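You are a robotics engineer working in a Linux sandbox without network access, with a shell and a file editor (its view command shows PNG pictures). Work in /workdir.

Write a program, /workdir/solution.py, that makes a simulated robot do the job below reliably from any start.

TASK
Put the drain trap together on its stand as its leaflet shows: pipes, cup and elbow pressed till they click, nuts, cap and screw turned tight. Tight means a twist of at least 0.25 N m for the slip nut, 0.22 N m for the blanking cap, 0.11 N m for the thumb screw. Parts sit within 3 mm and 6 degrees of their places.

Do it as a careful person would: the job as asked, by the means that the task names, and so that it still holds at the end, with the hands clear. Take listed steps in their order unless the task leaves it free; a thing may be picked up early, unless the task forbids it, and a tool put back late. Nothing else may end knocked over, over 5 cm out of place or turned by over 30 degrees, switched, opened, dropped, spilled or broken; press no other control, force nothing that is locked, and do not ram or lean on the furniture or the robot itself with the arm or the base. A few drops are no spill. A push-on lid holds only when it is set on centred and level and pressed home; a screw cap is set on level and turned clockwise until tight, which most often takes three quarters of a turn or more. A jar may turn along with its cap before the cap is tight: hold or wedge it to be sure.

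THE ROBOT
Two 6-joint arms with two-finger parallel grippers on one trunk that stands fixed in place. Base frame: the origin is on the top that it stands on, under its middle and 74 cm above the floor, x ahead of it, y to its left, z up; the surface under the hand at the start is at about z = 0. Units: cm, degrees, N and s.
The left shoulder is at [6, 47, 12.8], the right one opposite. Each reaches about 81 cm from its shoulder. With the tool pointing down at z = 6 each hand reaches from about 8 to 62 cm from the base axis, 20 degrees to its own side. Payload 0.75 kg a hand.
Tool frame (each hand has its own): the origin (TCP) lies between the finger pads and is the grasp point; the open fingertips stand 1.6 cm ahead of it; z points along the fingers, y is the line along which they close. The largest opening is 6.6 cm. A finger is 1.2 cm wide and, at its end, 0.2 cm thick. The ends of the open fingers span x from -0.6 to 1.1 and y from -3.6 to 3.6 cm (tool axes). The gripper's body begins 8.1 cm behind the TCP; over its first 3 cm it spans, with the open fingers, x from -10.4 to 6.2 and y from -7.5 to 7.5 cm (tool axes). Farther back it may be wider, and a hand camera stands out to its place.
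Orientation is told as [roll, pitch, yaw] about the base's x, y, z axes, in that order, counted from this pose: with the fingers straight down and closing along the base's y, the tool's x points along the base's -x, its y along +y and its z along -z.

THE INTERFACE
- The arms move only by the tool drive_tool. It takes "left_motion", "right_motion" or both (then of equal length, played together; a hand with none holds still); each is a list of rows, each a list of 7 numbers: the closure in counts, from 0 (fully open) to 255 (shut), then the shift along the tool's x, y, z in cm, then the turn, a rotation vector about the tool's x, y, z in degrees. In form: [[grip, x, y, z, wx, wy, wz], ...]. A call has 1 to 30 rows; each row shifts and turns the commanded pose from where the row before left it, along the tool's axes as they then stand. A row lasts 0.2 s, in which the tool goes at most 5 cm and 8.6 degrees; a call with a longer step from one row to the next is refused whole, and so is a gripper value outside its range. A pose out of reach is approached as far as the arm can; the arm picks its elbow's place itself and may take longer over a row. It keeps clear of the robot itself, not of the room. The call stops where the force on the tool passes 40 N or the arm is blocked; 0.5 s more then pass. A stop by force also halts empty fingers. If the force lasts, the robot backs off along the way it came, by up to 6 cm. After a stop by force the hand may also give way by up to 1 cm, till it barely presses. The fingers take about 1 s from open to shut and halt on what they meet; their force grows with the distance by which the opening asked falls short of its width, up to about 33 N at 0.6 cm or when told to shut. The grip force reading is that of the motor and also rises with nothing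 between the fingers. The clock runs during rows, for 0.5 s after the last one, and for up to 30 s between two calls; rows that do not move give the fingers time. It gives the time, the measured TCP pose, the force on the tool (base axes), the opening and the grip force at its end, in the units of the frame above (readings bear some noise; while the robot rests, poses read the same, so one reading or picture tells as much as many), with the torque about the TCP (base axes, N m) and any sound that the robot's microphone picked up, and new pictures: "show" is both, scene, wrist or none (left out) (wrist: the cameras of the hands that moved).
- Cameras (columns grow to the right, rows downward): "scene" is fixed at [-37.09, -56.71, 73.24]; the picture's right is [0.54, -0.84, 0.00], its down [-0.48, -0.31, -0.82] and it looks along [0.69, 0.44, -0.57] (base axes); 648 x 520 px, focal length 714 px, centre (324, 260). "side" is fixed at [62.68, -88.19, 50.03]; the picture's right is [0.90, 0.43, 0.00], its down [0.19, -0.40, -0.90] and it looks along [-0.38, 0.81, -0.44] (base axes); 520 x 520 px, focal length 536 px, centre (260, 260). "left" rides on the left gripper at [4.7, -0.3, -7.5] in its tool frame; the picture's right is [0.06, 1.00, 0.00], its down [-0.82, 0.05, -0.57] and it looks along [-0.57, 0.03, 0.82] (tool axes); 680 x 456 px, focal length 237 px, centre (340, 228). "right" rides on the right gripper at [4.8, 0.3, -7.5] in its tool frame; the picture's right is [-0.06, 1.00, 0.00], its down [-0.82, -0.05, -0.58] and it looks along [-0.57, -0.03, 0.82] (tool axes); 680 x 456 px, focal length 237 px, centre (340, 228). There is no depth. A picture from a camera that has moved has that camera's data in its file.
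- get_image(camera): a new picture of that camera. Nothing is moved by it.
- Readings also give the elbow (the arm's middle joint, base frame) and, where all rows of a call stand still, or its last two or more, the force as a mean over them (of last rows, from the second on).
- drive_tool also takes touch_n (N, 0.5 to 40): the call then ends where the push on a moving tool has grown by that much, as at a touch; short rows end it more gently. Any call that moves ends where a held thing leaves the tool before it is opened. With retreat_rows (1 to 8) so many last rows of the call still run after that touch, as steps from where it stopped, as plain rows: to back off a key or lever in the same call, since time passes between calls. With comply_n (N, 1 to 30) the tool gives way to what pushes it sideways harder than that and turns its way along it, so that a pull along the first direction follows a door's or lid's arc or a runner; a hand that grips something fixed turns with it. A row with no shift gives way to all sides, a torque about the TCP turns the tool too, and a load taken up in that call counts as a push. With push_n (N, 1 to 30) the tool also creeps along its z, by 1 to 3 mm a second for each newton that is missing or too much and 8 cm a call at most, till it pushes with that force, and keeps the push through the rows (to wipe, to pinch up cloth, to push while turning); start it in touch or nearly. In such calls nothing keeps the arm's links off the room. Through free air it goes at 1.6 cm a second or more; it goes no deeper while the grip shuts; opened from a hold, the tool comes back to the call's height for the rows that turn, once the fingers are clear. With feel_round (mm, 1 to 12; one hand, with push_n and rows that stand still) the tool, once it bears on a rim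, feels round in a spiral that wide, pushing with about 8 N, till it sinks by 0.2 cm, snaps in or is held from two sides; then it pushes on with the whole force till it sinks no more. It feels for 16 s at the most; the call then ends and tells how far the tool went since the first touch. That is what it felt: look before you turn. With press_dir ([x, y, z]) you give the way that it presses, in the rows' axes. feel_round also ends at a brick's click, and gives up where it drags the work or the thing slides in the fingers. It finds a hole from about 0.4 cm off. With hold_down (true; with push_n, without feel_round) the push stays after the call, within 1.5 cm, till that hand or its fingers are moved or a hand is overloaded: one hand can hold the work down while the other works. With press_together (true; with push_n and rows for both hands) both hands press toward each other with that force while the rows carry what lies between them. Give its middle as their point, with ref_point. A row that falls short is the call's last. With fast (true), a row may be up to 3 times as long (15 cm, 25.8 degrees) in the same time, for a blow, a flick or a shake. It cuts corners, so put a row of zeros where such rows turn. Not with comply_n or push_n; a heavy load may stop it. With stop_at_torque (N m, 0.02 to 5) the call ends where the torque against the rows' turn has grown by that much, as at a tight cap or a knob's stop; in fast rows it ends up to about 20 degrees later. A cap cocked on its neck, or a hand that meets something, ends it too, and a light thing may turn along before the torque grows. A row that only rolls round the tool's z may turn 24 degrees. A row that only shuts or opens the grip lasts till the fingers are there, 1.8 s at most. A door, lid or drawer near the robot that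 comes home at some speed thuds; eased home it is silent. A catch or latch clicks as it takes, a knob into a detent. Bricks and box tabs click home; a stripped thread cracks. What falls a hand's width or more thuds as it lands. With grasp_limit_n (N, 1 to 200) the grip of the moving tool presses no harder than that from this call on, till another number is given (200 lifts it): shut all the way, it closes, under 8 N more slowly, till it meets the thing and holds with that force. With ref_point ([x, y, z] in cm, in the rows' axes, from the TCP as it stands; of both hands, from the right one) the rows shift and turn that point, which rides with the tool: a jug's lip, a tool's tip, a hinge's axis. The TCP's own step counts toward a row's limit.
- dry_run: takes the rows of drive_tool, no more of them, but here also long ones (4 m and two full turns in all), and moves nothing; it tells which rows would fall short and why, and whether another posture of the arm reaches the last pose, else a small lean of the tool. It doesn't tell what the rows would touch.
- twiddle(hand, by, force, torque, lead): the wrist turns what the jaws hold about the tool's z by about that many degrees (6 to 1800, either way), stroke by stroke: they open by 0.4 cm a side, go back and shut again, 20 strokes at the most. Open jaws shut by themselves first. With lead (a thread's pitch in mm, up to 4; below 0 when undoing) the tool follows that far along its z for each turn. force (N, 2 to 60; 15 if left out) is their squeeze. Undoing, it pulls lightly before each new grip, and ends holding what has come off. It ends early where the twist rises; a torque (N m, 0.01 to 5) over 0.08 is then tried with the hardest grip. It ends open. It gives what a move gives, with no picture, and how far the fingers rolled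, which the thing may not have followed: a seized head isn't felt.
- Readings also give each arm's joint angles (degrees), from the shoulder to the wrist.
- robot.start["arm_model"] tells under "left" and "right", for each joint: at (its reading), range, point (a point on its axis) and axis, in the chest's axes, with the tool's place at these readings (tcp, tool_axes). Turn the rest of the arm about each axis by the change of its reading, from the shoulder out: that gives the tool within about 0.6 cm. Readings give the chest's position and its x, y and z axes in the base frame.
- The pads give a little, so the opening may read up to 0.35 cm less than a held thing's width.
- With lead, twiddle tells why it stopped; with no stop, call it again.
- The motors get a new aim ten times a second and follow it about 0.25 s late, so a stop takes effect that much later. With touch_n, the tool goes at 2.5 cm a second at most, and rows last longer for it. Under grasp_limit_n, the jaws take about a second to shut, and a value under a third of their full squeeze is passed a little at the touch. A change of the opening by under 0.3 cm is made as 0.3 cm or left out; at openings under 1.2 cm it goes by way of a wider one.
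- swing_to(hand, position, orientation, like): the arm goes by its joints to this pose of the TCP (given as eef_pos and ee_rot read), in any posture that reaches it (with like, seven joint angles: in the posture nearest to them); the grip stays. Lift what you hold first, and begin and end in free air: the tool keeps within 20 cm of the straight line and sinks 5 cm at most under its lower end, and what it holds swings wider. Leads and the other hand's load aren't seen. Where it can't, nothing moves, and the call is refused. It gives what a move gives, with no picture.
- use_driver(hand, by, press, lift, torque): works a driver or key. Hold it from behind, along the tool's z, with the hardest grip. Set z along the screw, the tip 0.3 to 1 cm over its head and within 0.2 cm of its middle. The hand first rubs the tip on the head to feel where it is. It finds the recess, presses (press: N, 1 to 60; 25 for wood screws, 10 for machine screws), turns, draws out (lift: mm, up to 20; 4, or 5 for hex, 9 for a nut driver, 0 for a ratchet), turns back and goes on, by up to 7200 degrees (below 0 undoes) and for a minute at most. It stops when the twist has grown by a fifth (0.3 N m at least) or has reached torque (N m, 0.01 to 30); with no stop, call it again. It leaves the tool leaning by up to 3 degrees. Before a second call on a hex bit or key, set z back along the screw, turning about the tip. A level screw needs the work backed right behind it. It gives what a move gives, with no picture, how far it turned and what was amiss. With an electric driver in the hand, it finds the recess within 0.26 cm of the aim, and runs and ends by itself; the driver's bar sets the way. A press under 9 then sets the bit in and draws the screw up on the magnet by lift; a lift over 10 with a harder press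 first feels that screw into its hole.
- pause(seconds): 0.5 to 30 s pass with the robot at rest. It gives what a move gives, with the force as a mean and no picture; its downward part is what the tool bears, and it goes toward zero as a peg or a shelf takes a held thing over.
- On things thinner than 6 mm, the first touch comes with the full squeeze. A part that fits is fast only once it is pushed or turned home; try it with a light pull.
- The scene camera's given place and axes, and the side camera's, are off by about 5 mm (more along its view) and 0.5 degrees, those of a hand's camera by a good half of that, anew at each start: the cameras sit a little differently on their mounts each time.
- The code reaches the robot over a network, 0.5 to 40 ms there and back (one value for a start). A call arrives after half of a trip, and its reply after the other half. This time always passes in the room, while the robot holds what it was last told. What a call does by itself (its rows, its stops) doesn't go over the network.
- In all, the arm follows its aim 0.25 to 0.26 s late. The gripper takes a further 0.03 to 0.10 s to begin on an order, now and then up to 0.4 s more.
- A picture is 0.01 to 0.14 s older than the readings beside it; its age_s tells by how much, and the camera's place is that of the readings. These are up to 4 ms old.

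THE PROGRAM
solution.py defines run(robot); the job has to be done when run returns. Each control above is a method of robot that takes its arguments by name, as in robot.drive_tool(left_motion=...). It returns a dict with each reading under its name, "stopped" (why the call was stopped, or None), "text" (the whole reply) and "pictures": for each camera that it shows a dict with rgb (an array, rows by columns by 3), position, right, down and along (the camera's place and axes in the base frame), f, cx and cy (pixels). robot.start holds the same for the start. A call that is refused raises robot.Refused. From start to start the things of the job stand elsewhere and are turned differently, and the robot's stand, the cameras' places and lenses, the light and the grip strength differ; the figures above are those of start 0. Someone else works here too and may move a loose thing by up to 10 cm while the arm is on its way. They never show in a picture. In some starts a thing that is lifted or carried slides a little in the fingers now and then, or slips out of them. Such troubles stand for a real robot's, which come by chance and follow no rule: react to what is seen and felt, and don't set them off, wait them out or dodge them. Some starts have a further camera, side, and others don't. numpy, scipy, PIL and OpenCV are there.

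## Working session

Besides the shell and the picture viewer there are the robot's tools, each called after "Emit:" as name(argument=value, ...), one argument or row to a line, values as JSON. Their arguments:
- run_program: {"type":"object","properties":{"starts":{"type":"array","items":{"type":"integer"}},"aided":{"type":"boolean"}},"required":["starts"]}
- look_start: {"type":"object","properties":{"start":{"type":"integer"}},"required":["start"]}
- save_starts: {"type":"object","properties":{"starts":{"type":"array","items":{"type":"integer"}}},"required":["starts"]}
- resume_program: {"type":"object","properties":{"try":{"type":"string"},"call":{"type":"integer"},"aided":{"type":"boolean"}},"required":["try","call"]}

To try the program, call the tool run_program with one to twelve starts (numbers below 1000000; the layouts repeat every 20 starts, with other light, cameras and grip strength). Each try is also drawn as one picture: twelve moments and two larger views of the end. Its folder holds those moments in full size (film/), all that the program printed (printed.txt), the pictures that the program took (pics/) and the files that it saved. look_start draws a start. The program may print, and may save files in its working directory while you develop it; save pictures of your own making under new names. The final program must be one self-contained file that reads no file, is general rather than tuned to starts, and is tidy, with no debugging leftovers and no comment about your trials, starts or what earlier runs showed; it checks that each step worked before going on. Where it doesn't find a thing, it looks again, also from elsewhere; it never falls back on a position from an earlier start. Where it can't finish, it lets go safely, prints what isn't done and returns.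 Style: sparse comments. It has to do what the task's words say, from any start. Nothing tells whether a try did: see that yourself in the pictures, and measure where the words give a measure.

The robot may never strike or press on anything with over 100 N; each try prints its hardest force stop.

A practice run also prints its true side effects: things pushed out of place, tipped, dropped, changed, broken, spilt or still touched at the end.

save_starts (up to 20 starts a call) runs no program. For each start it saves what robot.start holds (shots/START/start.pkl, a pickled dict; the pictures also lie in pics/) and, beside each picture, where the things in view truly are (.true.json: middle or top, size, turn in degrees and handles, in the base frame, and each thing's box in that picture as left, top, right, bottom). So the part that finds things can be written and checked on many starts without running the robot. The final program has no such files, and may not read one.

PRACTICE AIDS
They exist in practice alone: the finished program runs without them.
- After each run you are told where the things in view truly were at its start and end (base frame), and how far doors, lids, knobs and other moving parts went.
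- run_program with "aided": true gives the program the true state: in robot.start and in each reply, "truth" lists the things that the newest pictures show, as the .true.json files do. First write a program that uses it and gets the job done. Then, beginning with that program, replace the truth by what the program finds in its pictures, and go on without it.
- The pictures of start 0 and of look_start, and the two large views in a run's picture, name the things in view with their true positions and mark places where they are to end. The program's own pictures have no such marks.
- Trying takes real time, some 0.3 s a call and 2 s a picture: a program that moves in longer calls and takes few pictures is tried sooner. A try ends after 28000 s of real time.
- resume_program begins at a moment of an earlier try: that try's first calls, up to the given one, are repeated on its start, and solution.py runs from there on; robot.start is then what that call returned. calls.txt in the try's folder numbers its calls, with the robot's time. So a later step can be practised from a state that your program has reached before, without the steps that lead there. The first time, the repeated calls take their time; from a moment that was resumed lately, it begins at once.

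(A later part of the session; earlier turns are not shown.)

```bash
cd /workdir; cat src/g_arm.py src/l_fit.py
```

```text
# ---------------------------------------------------------------- one arm

FRICTION = np.array([0.16, 1.09, 0.41, 0.14, 0.22, 0.22]) * DEG
SAG = np.array([0, 0.028, 0.0134, 0.036, 0.0187, 0]) * DEG      # for each cm of the hand's lever
STIFFNESS = np.array([4300, 26500, 22700, 1000, 3700, 1000])    # N cm / rad
WANDER = np.r_[np.ones(3) * 0.05, np.ones(3) * 0.12 * DEG]
OPEN, REACH = 6.6, 59.8


def read_pose(reply, hand):
    roll, pitch, yaw = np.array(reply[hand + "_ee_rot"]) * DEG
    return pose(reply[hand + "_eef_pos"], turns(2, yaw) @ turns(1, pitch) @ turns(0, roll) @ DOWN)


def counts(gap):
    return float(np.clip(255 * (1 - gap / OPEN), 0, 255))


class Ears:
    """Counts the push fits that are heard to be open, and notes when something has fallen."""

    def __init__(self):
        self.open, self.alarm = 0, False

    def hear(self, reply):
        for sound in re.findall(r"snap|pop|thud|crack", " ".join(re.findall(r"heard: (.*)", reply["text"]))):
            self.open = max(self.open + (sound == "pop") - (sound == "snap"), 0)
            self.alarm |= sound in ("thud", "crack")
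        return reply


class Arm:
    """Drives one arm in the stand's frame, and learns from its camera how its readings are off."""

    def __init__(self, robot, name, ears):
        self.robot, self.name, self.ears, self.side = robot, name, ears, 1 if name == "left" else -1
        start = robot.start
        self.shoulder = np.round(np.add(start["chest position"], start["arm_model"][name]["point"][1]), 1)
        self.take(start)
        self.reset_aim()
        self.grip, self.opening, self.held, self.width = counts(self.gap), OPEN, None, 0.0
        self.given_mount = inv(self.read) @ View(start["pictures"][name]).T
        self.mount, self.mount_spread = self.given_mount, spread(0.25, 0.25)
        # joint zeros, the shoulder's place, and a lasting and a passing error of the tool
        self.state = np.r_[np.zeros(6), self.shoulder, np.zeros(12)]
        self.doubt = np.diag(np.r_[np.array([1.2, 1, 1, 2.5, 2.5, 2.5]) * DEG, 1.4, 1.4, 0.3, 0.1, 0.1, 0.1, np.ones(3) * 0.3 * DEG, WANDER] ** 2)
        self.seen_at, self.wood = self.read, None

    def take(self, reply):
        self.read = read_pose(reply, self.name)
        self.q = solve(self.shoulder, self.read)
        self.gap, self.angles = reply[self.name + "_finger_gap"], list(reply[self.name + "_joint angles"])
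        self.force = np.array(reply.get(self.name + "_mean force", reply[self.name + "_wrist_force"]))
        self.twist = float(-self.read[:3, 2] @ reply[self.name + "_torque"])

    def hold(self, part, in_hand):
        self.held, self.width, part.in_hand = part, self.gap, in_hand

    @property
    def joints(self):
        return self.q + self.state[:6]

    @property
    def tool(self):
        return self.forward(self.joints)

    def tip(self):
        d = self.state[9:15] + self.state[15:]
        return pose(d[:3], rot(d[3:]))

    def forward(self, joints):
        return chain(self.state[6:9], joints)[0] @ self.tip()

    def inverse(self, T):
        return solve(self.state[6:9], T @ inv(self.tip()))

    def room(self, joints):
        """How far the joints are from their limits; below zero they are out of reach."""
        q = joints - self.state[:6]
        return np.minimum(q - LIMITS[:, 0], LIMITS[:, 1] - q).min(-1)

    def within_reach(self, T):
        wrist = apply(T, (0, 0, -WRIST)) - self.state[6:9]
        return shifted(T, wrist * (min(1, REACH / norm(wrist)) - 1))

    def leaned(self, T, point=(0, 0, 1)):
        """The pose T, leaning about a point of the tool as far as it takes to be within reach."""
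        centre = apply(T, point)
        axis = unit(cross(apply(T, (0, 0, -WRIST)) - centre, self.state[6:9] - centre))
        for lean in np.arange(0, 30, 0.5) * DEG:
            L = twist(np.r_[0, 0, 0, axis * lean], centre) @ T
            if norm(apply(L, (0, 0, -WRIST)) - self.state[6:9]) < REACH:
                break
        return L

    def learn_mount(self, picture):
        view = View(picture, self.mount)
        view.gap = self.gap
        fit = search([view], finger_edges, np.eye(4), self.mount_spread)
        if fit.score > 0.45:
            self.mount, self.mount_spread = inv(fit.T) @ self.mount, fit.C + spread(0.02, 0.03)

    def look(self, landmarks, blockers, picture=None):
        """A picture whose camera pose is fitted to the landmarks; view.sure is the quality of that fit."""
        picture = picture or self.ears.hear(self.robot.get_image(camera=self.name))["pictures"][self.name]
        self.read = View(picture).T @ inv(self.given_mount)
        self.q = solve(self.shoulder, self.read)
        way, turn = apart(self.read, self.seen_at)
        self.seen_at, keep = self.read, math.exp(-way / 10 - turn / 0.5)
        fade = np.r_[np.ones(15), np.ones(6) * keep]
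        fade_in = np.r_[np.ones(6) * 0.03 * DEG, np.zeros(9), WANDER] ** 2 * (1.1 - keep * keep)
        self.state, self.doubt = self.state * fade, self.doubt * np.outer(fade, fade) + np.diag(fade_in)
        tool = self.tool
        view, centre = hand_view(picture, self.mount, tool, self.gap), pose(tool[:3, 3])
        axes = np.kron(np.eye(2), tool[:3, :3])
        F = np.hstack([jacobian(self.state[6:9], self.joints), np.eye(6)[:, :3], axes, axes])
        C = F @ self.doubt @ F.T
        rough = np.trace(C[3:, 3:]) > (1.2 * DEG) ** 2

        def edges_of(_, T):
            return view.edges(place_all(landmarks, T @ inv(centre)), place_all(blockers, T @ inv(centre)) + near, 4.0)

        near = place(self.held.shapes, tool @ self.held.in_hand) if self.held else []
        fit = search([view], edges_of, centre, C + spread(0.05, 0.2), 8000 if rough else 600, 6 if rough else 2)
        view.picture, view.sure = picture, fit.score if fit.count > 25 else 0.0
        if view.sure > (0.42 if rough else 0.3):
            before = np.linalg.inv(C + spread(0.05, 0.2))
            d = untwist(inv(fit.T @ inv(centre)), tool[:3, 3])
            gained = np.linalg.inv(fit.C) - before
            mix = self.doubt @ F.T @ np.linalg.inv(np.eye(6) + gained @ C)
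            self.state = self.state + mix @ np.linalg.solve(fit.C, d)
            self.doubt = self.doubt - mix @ gained @ F @ self.doubt
            for _ in range(2):
                rest = untwist(twist(F @ mix @ np.linalg.solve(fit.C, d), tool[:3, 3]) @ tool @ inv(self.tool), tool[:3, 3])
                self.state = self.state + self.doubt @ F.T @ np.linalg.solve(F @ self.doubt @ F.T, rest)
            view.T = self.tool @ self.mount
        return view

    def loosen(self, times=1):
        """Allows for the stand's having been pushed or turned a little."""
        B = np.zeros((len(self.state), 3))
        B[6, 0] = B[7, 1] = 0.12
        B[[0, 6, 7], 2] = np.array([1, -self.state[7], self.state[6]]) * 0.3 * DEG
        self.doubt = self.doubt + times ** 2 * B @ B.T

    def send(self, rows, **options):
        reply = self.robot.drive_tool(**{self.name + "_motion": [[float(v) for v in row] for row in rows]}, **options)
        self.take(self.ears.hear(reply))
        if reply["stopped"] or "push_n" in options:
            self.reset_aim()
        if self.held and ("left the tool" in reply["text"] or self.gap < 0.4 * self.width):
            part, self.held = self.held, None
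            part.T = part.T if part.placed else None
            raise Trouble("the %s has slipped out of the fingers" % part.name)
        return reply

    def reset_aim(self):
        self.aim, self.slack, self.adrift = self.q.copy(), np.zeros(6), True

    def poise(self, q, push=0):
        """The aim that holds the joints at q against the arm's weight, and pushes down with that force."""
        return q + self.slack + SAG * levers(self.shoulder, q, -8) - push * levers(self.shoulder, q, 1) / STIFFNESS

    def fix_aim(self):
        """After a stop the commanded pose is known only roughly; a swing to it makes it exact again."""
        if self.adrift:
            self.slack = np.zeros(6)
            aim = self.poise(self.q)
            T = chain(self.shoulder, aim)[0]
            R = T[:3, :3] @ DOWN
            angles = math.atan2(R[2, 1], R[2, 2]), -math.asin(R[2, 0]), math.atan2(R[1, 0], R[0, 0])
            try:
                reply = self.robot.swing_to(hand=self.name, position=T[:3, 3].tolist(), orientation=[a / DEG for a in angles], like=self.angles)
            except self.robot.Refused:
                return
            self.take(self.ears.hear(reply))
            self.aim, self.adrift = self.q.copy() if reply["stopped"] else aim, bool(reply["stopped"])

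    def rows(self, aims):
        rows = []
        poses = chain(self.shoulder, np.vstack([self.aim, aims]))[0]
        for A, B in zip(poses, poses[1:]):
            step = inv(A) @ B
            d = np.r_[step[:3, 3], rotvec(step[:3, :3]) / DEG]
            n = int(max(norm(d[:3]) / 4.9, norm(d[3:]) / 8.5)) + 1
            rows += [[self.grip, *(rot(-i / n * d[3:] * DEG) @ d[:3] / n), *(d[3:] / n)] for i in range(n)]
        self.aim = aims[-1]
        return rows

    def follow(self, path, rest=0, touching=False, **options):
        """Drives through joint angles, a row each, leading every joint by its friction."""
        path = np.asarray(path) - self.state[:6]
        lead, aims, was = self.aim - self.poise(self.q), [], self.q
        for step, aim in zip(np.diff(path, axis=0, prepend=[was]), self.poise(path)):
            lead = np.clip(lead + step * FRICTION / (0.06 * DEG), -FRICTION, FRICTION)
            aims.append(aim + lead)
        rows = self.rows(np.array(aims)) + [[self.grip] + [0] * 6] * rest
        for i in range(0, len(rows), 30):
            reply = self.send(rows[i:i + 30], **options)
            if reply["stopped"]:
                return reply
        if touching:
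            return reply
        lag = self.aim - self.poise(self.q)
        moved = ((self.q - was) * lead > 0) & (np.abs(self.q - was) > 0.15 * DEG) & (np.abs(lead) > 0.9 * FRICTION)
        amiss = lag - np.where(moved, lead, np.clip(lag, -FRICTION, FRICTION))
        most = (2 if self.adrift else 0.7) * DEG
        self.slack = np.clip(self.slack + np.where(np.abs(amiss) > FRICTION, 0.7, 0.4) * amiss, -most, most)
        return reply

    def line(self, T, step=1.5):
        """Joint angles along the straight way to T, eased in and out."""
        now = self.tool
        way, turn = apart(now, T)
        n = int(max(way / step, turn / (5 * DEG))) + 2
        d = untwist(T @ inv(now), now[:3, 3])
        return self.inverse(np.array([twist(d * s, now[:3, 3]) @ now for s in eased(n)]))

    def glide(self, T, step=1.5, **options):
        path = self.line(T, step)
        if self.room(path).min() < -4 * DEG:
            raise Trouble("out of reach")
        return self.follow(path, **options)

    def settle(self, T, within=0.1, point=(0, 0, 0), scale=(1, 1, 1), tries=4):
        """Glides till a point of the tool is near its place."""
        for _ in range(tries):
            off = norm((apply(T, point) - apply(self.tool, point)) * scale)
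            if off < within and apart(T, self.tool)[1] < 1.2 * DEG:
                break
            self.glide(T, rest=1)
        return norm((apply(T, point) - apply(self.tool, point)) * scale)

    def roll(self, degrees, step, **options):
        count = math.ceil(abs(degrees) / step)
        for n in [25] * (count // 25) + [count % 25]:
            self.aim = self.aim + [0, 0, 0, 0, 0, degrees * DEG * n / count]
            reply = self.send([[self.grip, 0, 0, 0, 0, 0, degrees / count]] * n + [[self.grip] + [0] * 6] * 2, **options)
            if reply["stopped"]:
                break
        return reply

    def bear(self, T, push, **options):
        """Keeps the pose T and pushes down by the joints that carry the force, so that the hand does not tilt."""
        aim = self.poise(self.inverse(T) - self.state[:6], push)
        return self.send(self.rows(np.linspace(self.aim, aim, int(np.abs(aim - self.aim).max() / (0.6 * DEG)) + 2)[1:]), **options)

    def relax(self):
        self.bear(self.tool, 0)

    def feel_round(self, force):
        self.send([[self.grip] + [0] * 6] * 12, push_n=force, press_dir=(-self.tool[2, :3]).tolist(), feel_round=3)
        self.fix_aim()

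    def fingers(self, gap, limit=200):
        self.grip = counts(gap)
        return self.send([[self.grip] + [0] * 6] * 2, grasp_limit_n=limit)


def eased(n):
    s = np.arange(1, n + 1) / n
    return s - 0.7 * np.sin(2 * math.pi * s) / (2 * math.pi)


# ---------------------------------------------------------------- fitting parts

PECKS = [np.zeros(3)] + [np.array([math.cos(a * DEG), math.sin(a * DEG), 0]) for a in (0, 180, 60, 240, 120, 300)]
GENTLE, PUSH = 12, 9


class Fitter(Handler):
    def at_stand(self, arm):
        self.park(self.other(arm))
        self.landmarks, self.host = STAND, None
        arm.loosen()

    def height(self, arm):
        return (arm.tool @ arm.held.in_hand)[2, 3] - arm.held.seat[2, 3]

    def over(self, arm, seat, height):
        """The tool pose that has the held part at a height over its seat."""
        return arm.leaned(shifted(seat, height * EZ) @ inv(arm.held.in_hand), apply(arm.held.in_hand, -arm.held.half * EZ))

    def hover(self, arm, seat, height):
        arm.settle(self.over(arm, seat, height), 0.07, apply(arm.held.in_hand, -arm.held.half * EZ), (1, 1, 0.3))

    def size_up(self, arm, seat):
        """Holds the part beside its seat, where the camera sees both whole; gives the seat as it is seen."""
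        part, host = arm.held, arm.held.host
        self.at_stand(arm)
        ahead, far = unit((seat @ inv(part.in_hand))[:3, 0] * [1, 1, 0]), 2.4 + 0.5 * part.radius
        options = [(self.over(arm, shifted(seat, far * (side * cross(EZ, ahead) - back * ahead)), part.lift + up), 0.25 * up + 1.5 * (1 - back))
                   for side in (-1, 1) for back in (1, 0.3) for up in (0.5, 2, 4)]
        tools = np.array([T for T, _ in options])
        joints = arm.inverse(tools)
        cost = [extra + 6 * apart(T, seat @ inv(part.in_hand))[1] for T, extra in options] + 3 * np.exp(-self.free(arm, joints, self.obstacles(arm)) / 0.7)
        self.travel(arm, tools[np.argmin(cost + 20 * (arm.room(joints) < 0))])
        arm.glide(arm.tool, rest=1)
        view = self.check_hold(arm)
        if not host:
            return seat
        blockers = SCREENS + STAND + self.part_solids([host]) + part.solids(arm.tool @ part.in_hand)
        fit = search([view], edges_for(host.shapes, blockers), host.T, spread((0.12, 0.12, 0.04), 0.4), 600, 2, 3)
        note("host", host.name, view, fit, fit.T[:3, 3] - host.seat[:3, 3])
        if fit.score > 0.3:
            host.T, self.host = pose(np.r_[fit.T[:2, 3], host.T[2, 3]], host.T[:3, :3]), host
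        return shifted(seat, (host.T[:3, 3] - host.seat[:3, 3]) * [1, 1, 0] * (fit.score > 0.3))

    def aim_over(self, arm, seat):
        part = arm.held
        self.travel(arm, self.over(arm, seat, part.lift + 0.2))
        for count in range(3):
            self.check_hold(arm, True)
            off = norm((apply(arm.tool @ part.in_hand, -part.half * EZ) - seat[:3, 3])[:2])
            self.hover(arm, seat, part.lift - 0.5)
            if count and off < 0.12:
                break

    def lower(self, arm, seat, goal, caught=0.55):
        """Takes the held part straight down to a height over its seat; gives how far it stays short."""
        for height in np.linspace(self.height(arm), goal, int(abs(self.height(arm) - goal) / 0.7) + 2)[1:]:
            reply = arm.glide(self.over(arm, seat, height), 0.5, rest=2, touching=height < arm.held.lift - 0.9)
            note("down", height, (arm.tool @ arm.held.in_hand)[:3, 3] - seat[:3, 3], arm.force)
            if reply["stopped"] or self.height(arm) > height + caught:
                break
        return self.height(arm) - goal

    def peck(self, arm, seat, goal, radius):
        """Tries places round the seat till the held part gets past the rim, toward a height; gives the place where it did."""
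        part = arm.held
        for way in PECKS:
            place = shifted(seat, radius * turns(2, arm.joints[0]) @ way)
            if way.any():
                height = max(self.height(arm), part.rim) + 0.4
                arm.glide(shifted(arm.tool, 0.5 * EZ), 0.5, rest=1)
                self.hover(arm, place, height)
            if self.lower(arm, place, goal) < 0.55 * (part.rim - goal):
                return place
        raise Trouble("the %s does not find its way in" % part.name)

    def press(self, arm, most):
        """Pushes straight down, harder step by step, till no joint is open; tells whether that came about."""
        start, sunk = arm.tool, 0
        for force in range(15, most + 1, 4):
            if self.ears.open and sunk > -0.9:
                arm.bear(shifted(start, sunk * EZ), force)
                sunk = min(arm.tool[2, 3] - start[2, 3], 0)
                note("pressed", force, untwist(arm.tool @ inv(start), apply(start, EZ)), arm.force, self.ears.open)
        arm.bear(shifted(start, sunk * EZ), 0)
        note("eased", untwist(arm.tool @ inv(start), apply(start, EZ)), arm.force, self.ears.open)
        return not self.ears.open

    def push_in(self, arm, seat):
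        """Presses the held part home, as hard as the fingers can without its sliding in them."""
        part = arm.held
        self.lower(arm, self.peck(arm, seat, part.rim - 0.65, 0.2), 0.15)
        self.ears.open += 1
        part.clicked = self.press(arm, 31)
        arm.loosen()
        return True

    def start_thread(self, arm, seat):
        """Sets the tip of the held screw into its hole and turns it till the thread holds it."""
        part = arm.held
        place = self.peck(arm, seat, part.rim - 0.7, 0.14)
        before, sweep = self.height(arm), min(LIMITS[5, 1] - arm.q[5] - 8 * DEG, 200 * DEG)
        note("!touch", part)
        arm.fingers(0, GENTLE)
        path = [self.over(arm, place @ pose(R=turns(2, -a)), min(before, 0.4) - 0.3 - 0.04 * a) for a in np.arange(0, sweep, 8 * DEG)]
        reply = arm.follow(arm.inverse(np.array(path)), rest=2, touching=True, stop_at_torque=0.12)
        note("started", sweep / DEG, before, self.height(arm), arm.force, arm.twist)
        note("!started", part)
        return reply["stopped"] or self.height(arm) < part.rim - 0.4

    def set_in(self, arm, seat):
        """Takes the held part from over its seat down into it; tells whether it got there."""
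        part = arm.held
        if part.kind == "push":
            return self.push_in(arm, seat)
        if part.slender:
            return self.start_thread(arm, seat)
        if part.rim:
            return self.peck(arm, seat, part.start, 0.16) is not None
        goal = part.start - 0.1
        if part.sink:
            goal = part.start + 0.05 - part.half - apply(inv(part.in_hand), hand_balls(0)[0])[:, 2].min()
        if self.lower(arm, seat, goal) > 0.4 and part.kind != "ring":
            arm.feel_round(8)
        self.check_hold(arm, True)
        T = arm.tool @ part.in_hand
        off, tilt = norm(apply(T, -part.half * EZ)[:2] - part.seat[:2, 3]), angle(T[:3, 2], EZ)
        note("set", self.height(arm) - goal, off, tilt / DEG)
        return self.height(arm) - goal < part.leeway and off < 0.5 and tilt < 12 * DEG

    def put(self, part):
        """Fetches a part, sets it in its place, lets go and looks at how it sits."""
        grips = Grips(self, part)
        arm, seat = self.fetch(grips)
        note("held", part)
        before = part.in_hand
        seat = self.size_up(arm, seat)
        if not alike(part, before, part.in_hand, 2) and np.isinf(grips.seat_costs(arm, inv(part.in_hand)[None], np.array([arm.gap + 0.1])).min()):
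            raise Trouble("the %s has slid in the fingers" % part.name)
        self.aim_over(arm, seat)
        if not self.set_in(arm, seat):
            raise Trouble("the %s does not go in" % part.name)
        note("!down", part)
        arm.relax()
        part.T = shifted(seat, min(part.start, 1) * EZ)
        self.let_go(arm, part, 0.95 if part.sink else 1.2, part.lift - part.start + 2)
        if not self.review(part, self.look(arm)):
            raise Trouble("the %s does not sit in its place" % part.name)
        note("put", part)

    def spy(self, part, view, T):
        """Fits a part in a picture near a pose on the trap; fit.seen tells whether it is there."""
        scene = STAND + SCREENS + self.part_solids([part])
        edges_of = edges_for(part.shapes, scene + self.prepare(view).hidden_by)
        fits = [search([view], edges_of, T, spread((0.18, 0.18, 0.45), 3), 1500, 3)]
        if part.name == "pipe seal":
            shoulder = shifted(part.seat, (part.start - 1.4) * EZ)
            hooked = [shoulder @ pose(R=turns(2, a) @ turns(1, tilt * DEG)) for a in np.arange(8) * math.pi / 4 for tilt in (8, 22)]
            fits = [refine([view], edges_of, start, spread(0.2, 5)) for start in hooked + [part.seat]]
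        for fit in fits:
            fit.merit = evidence(part, fit, view, scene)
        fit = max(fits, key=lambda fit: fit.merit)
        fit.seen = fit.count > 20 and (fit.score > 0.3 and fit.merit > 2 or fit.score > 0.45 and part.colour not in VIVID and fit.merit > -4)
        note("spy", view.arm.name, part.name, view, fit, fit.merit, fit.T[:3, 3] - part.seat[:3, 3], angle(fit.T[:3, 2], EZ) / DEG)
        return fit

    def review(self, part, view=None):
        """Looks, if need be from several sides, whether a part is on its place, and notes what is found."""
        T, views, astray = shifted(part.seat, 0 if part.done else min(part.start, 1) * EZ), [], []
        T = T if part.T is None else pose(T[:3, 3], part.T[:3, :3] if len(part.spins) == 1 else None)
        part.T, part.placed = T, True
        for _ in range(3):
            views.append(view or self.sight(T[:3, 3], 13, (15, 40), views))
            fit, view = self.spy(part, views[-1], T), None
            off, tilt = fit.T[:3, 3] - part.seat[:3, 3], angle(fit.T[:3, 2], EZ)
            high = 1.3 if part.torque else 0.45 if part.kind == "lay" else 0.9
            if fit.seen and (part.name == "pipe seal" or norm(off[:2]) < 0.5 + 0.2 * bool(part.sink) and off[2] < high and tilt < (25 if part.torque else 10) * DEG):
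                part.T = fit.T
                return True
            astray += [fit.T] if fit.seen else []
            if len(astray) == 2:
                break
        part.T = astray[-1] if astray else None
        part.placed = part.clicked = part.done = False
        return False

    def from_above(self, part, G, opening, sweeping=False, spins=range(0, 360, 15)):
        """The arm and the spin of the grip G along a fitted part's axis, and how far that grip can turn on."""
        G, best = np.array([pose(R=turns(2, -a * DEG)) @ G for a in spins]), (np.inf,)
        solids = self.obstacles(but=[part] if sweeping else self.stack(part))
        for graze, arm in itertools.product((0, 0.3), self.arms):
            tools = [np.array([arm.leaned(T @ g) for g in G]) for T in (part.T, pose(part.seat[:3, 3], part.T[:3, :3]))]
            cost = np.maximum(*[rate(self, arm, T, np.full(len(G), opening), solids, None, graze) for T in tools])
            cost += 20 * angle(tools[1][0, :3, 2], -part.T[:3, 2]) + 20 * graze
            roll = arm.inverse(tools[0])[:, 5]
            for first, n in itertools.product(range(len(G)), range(3, 18) if sweeping else (0,)):
                span = (first + np.arange(n + 1)) % len(G)
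                value = cost[span].max() + (2.0 / n if sweeping else 0.1 * abs(roll[first] - arm.joints[5]))
                if roll[span[-1]] >= roll[first] and value < best[0]:
                    best = value, arm, G[first], n * 15
        if not np.isfinite(best[0]):
            raise Trouble("no hand reaches the %s from above" % part.name)
        return best[1:]

    def stack(self, part):
        """The parts that share an axis with this one, in the order in which they go on."""
        return [other for other in self.parts if norm((other.seat - part.seat)[:2, 3]) < 1]

    def come_down(self, arm, T, gap):
        """Brings the empty fingers to a pose on the trap from above."""
        self.at_stand(arm)
        arm.opening, arm.grip = gap, counts(gap)
        self.travel(arm, arm.leaned(shifted(T, 3.5 * EZ)))
        for back in (1.6, 0):
            self.look(arm)
            arm.settle(arm.leaned(shifted(T, back * EZ)), 0.08, 1.5 * EZ, (1, 1, 0.3))

    def press_home(self, part):
        """Presses with the fingertips on the middle of a stack's top part, till the joints under it click."""
        height, gap, closing = part.top
        seat = shifted(part.seat, 0.35 * (part.kind == "thread" and not part.done) * EZ)
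        part.T = pose(np.r_[part.T[:2, 3], seat[2, 3]], seat[:3, :3])
        arm, G, _ = self.from_above(part, pose((0, 0, height - part.half + 2.15), DOWN) @ pose((-0.33, 0, 0)), gap + 0.3)
        self.come_down(arm, part.T @ G, gap)
        if closing:
            arm.fingers(0, 10)
        for T in (part.T, seat):
            arm.glide(arm.leaned(shifted(T @ G, -0.7 * EZ)), 0.4, rest=1, touching=True)
        clicked = self.press(arm, 35)
        note("!home", part)
        self.let_go(arm, part, 0.8 * closing, 4)
        arm.loosen()
        if not self.review(part, self.look(arm)) or not clicked and part.T[2, 3] - seat[2, 3] > 0.3:
            raise Trouble("the %s does not click home" % part.name)
        return clicked

    def centre(self, part):
        """Nudges a ring that lies off its middle, with a fingertip on either side of it."""
        for count in range(4):
            off = (part.T[:3, 3] - part.host.T[:3, 3]) * [1, 1, 0]
            note("centre", off, part)
            if norm(off) < 0.15 + 0.03 * count and angle(part.T[:3, 2], EZ) < 4.5 * DEG:
                return
            part.T = pose(part.T[:3, 3], turns(2, math.atan2(-off[0], off[1])))
            arm, G, _ = self.from_above(part, pose((0, 0, part.seat[2, 3] - part.T[2, 3] + 1.05), DOWN) @ pose((-0.33, 0, 0)), OPEN, spins=(0, 180))
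            self.come_down(arm, shifted(part.T @ G, -0.3 * off), OPEN)
            arm.settle(arm.leaned(shifted(part.T @ G, -off)), 0.07, 1.5 * EZ, (1, 1, 0.3))
            arm.fingers(0, 4)
            note("caliper", arm.gap)
            self.let_go(arm, part, 1.2, 4)
            if not self.review(part, self.look(arm)):
                break
        raise Trouble("the %s does not lie in the middle" % part.name)

    def stroke(self, arm, part, sweep):
        """Turns the held part on by up to sweep degrees; tells whether it has come tight."""
        pieces, start = [(sweep, 200)], arm.q[5]
        if part.slender:    # the stack gives under little side load, so the hand eases off often and grips hard only at the end
            pieces = [((sweep - 30) / (sweep // 75 + 1), GENTLE)] * (sweep // 75 + 1) + [(30, 200)]
        for turn, squeeze in pieces:
            if self.ears.open and part.slender:
                arm.fingers(0)
                self.press(arm, 31)
            arm.bear(arm.tool, PUSH, grasp_limit_n=squeeze)
            reply = arm.roll(turn, 12 if self.height(arm) > 0.45 or squeeze < 200 else 6, stop_at_torque=0.07 + 0.3 * part.torque)
            note("piece", (arm.q[5] - start) / DEG, self.height(arm), arm.force, arm.twist, self.ears.open)
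            if reply["stopped"]:
                break
        note("!stroke", part)
        twists = []
        while reply["stopped"] and len(twists) < 14 and arm.room(arm.joints) > -3 * DEG:
            arm.roll(*[1.5 if max(twists, default=0) < 0.8 * part.torque else 0.7] * 2, grasp_limit_n=200)
            twists.append(arm.twist)
            if len(twists) > 1 and sum(twists[-2:]) / 2 > 1.25 * part.torque + 0.06:
                break
        note("snug", np.array(twists))
        arm.relax()
        return len(twists) > 1 and sum(twists[-2:]) / 2 > 1.25 * part.torque + 0.06

    def tighten(self, part):
        F, width, depth = part.holds[0]
        part.T, opening = shifted(part.seat, np.clip(part.T[:3, 3] - part.seat[:3, 3], (-0.2, -0.2, 0), (0.2, 0.2, 1.3))), min(width + 1.3, OPEN)
        arm, G, sweep = self.from_above(part, F @ pose((0, 0, depth), DOWN), opening, True)
        self.at_stand(arm)
        self.grab(arm, part, G, width, opening)
        for _ in range(int(2400 / sweep) + 3):
            start = arm.q[5]
            tight = self.stroke(arm, part, sweep)
            part.T, arm.held = pose((arm.tool @ inv(G))[:3, 3]), None
            arm.fingers(min(arm.gap + 1.1, OPEN))
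            if tight:
                break
            arm.roll((start - arm.aim[5]) / DEG, 20)
            arm.loosen()
            fit = self.watch(arm, part, spread(0.15, 1.5))
            if part.slender:
                part.T = pose(np.r_[part.T[:2, 3], part.seat[2, 3] + 0.15])
            elif fit.score > 0.2:
                part.T = pose(fit.T[:3, 3])
            note("turning", part)
            arm.settle(arm.leaned(part.T @ G), 0.15, tries=3)
            arm.relax()
            arm.fingers(0, GENTLE if part.slender else 200)
            if abs(arm.gap - width) > 0.6:
                raise Trouble("the fingers missed the " + part.name)
            arm.hold(part, inv(arm.tool) @ part.T)
        self.let_go(arm, part, 0, part.lift + 1)
        arm.loosen()
        seated = self.review(part, self.look(arm))
        note("tight", part)
        if not tight or not seated or part.T[2, 3] - part.seat[2, 3] > 0.45:
            raise Trouble("the %s does not come down tight" % part.name)
```

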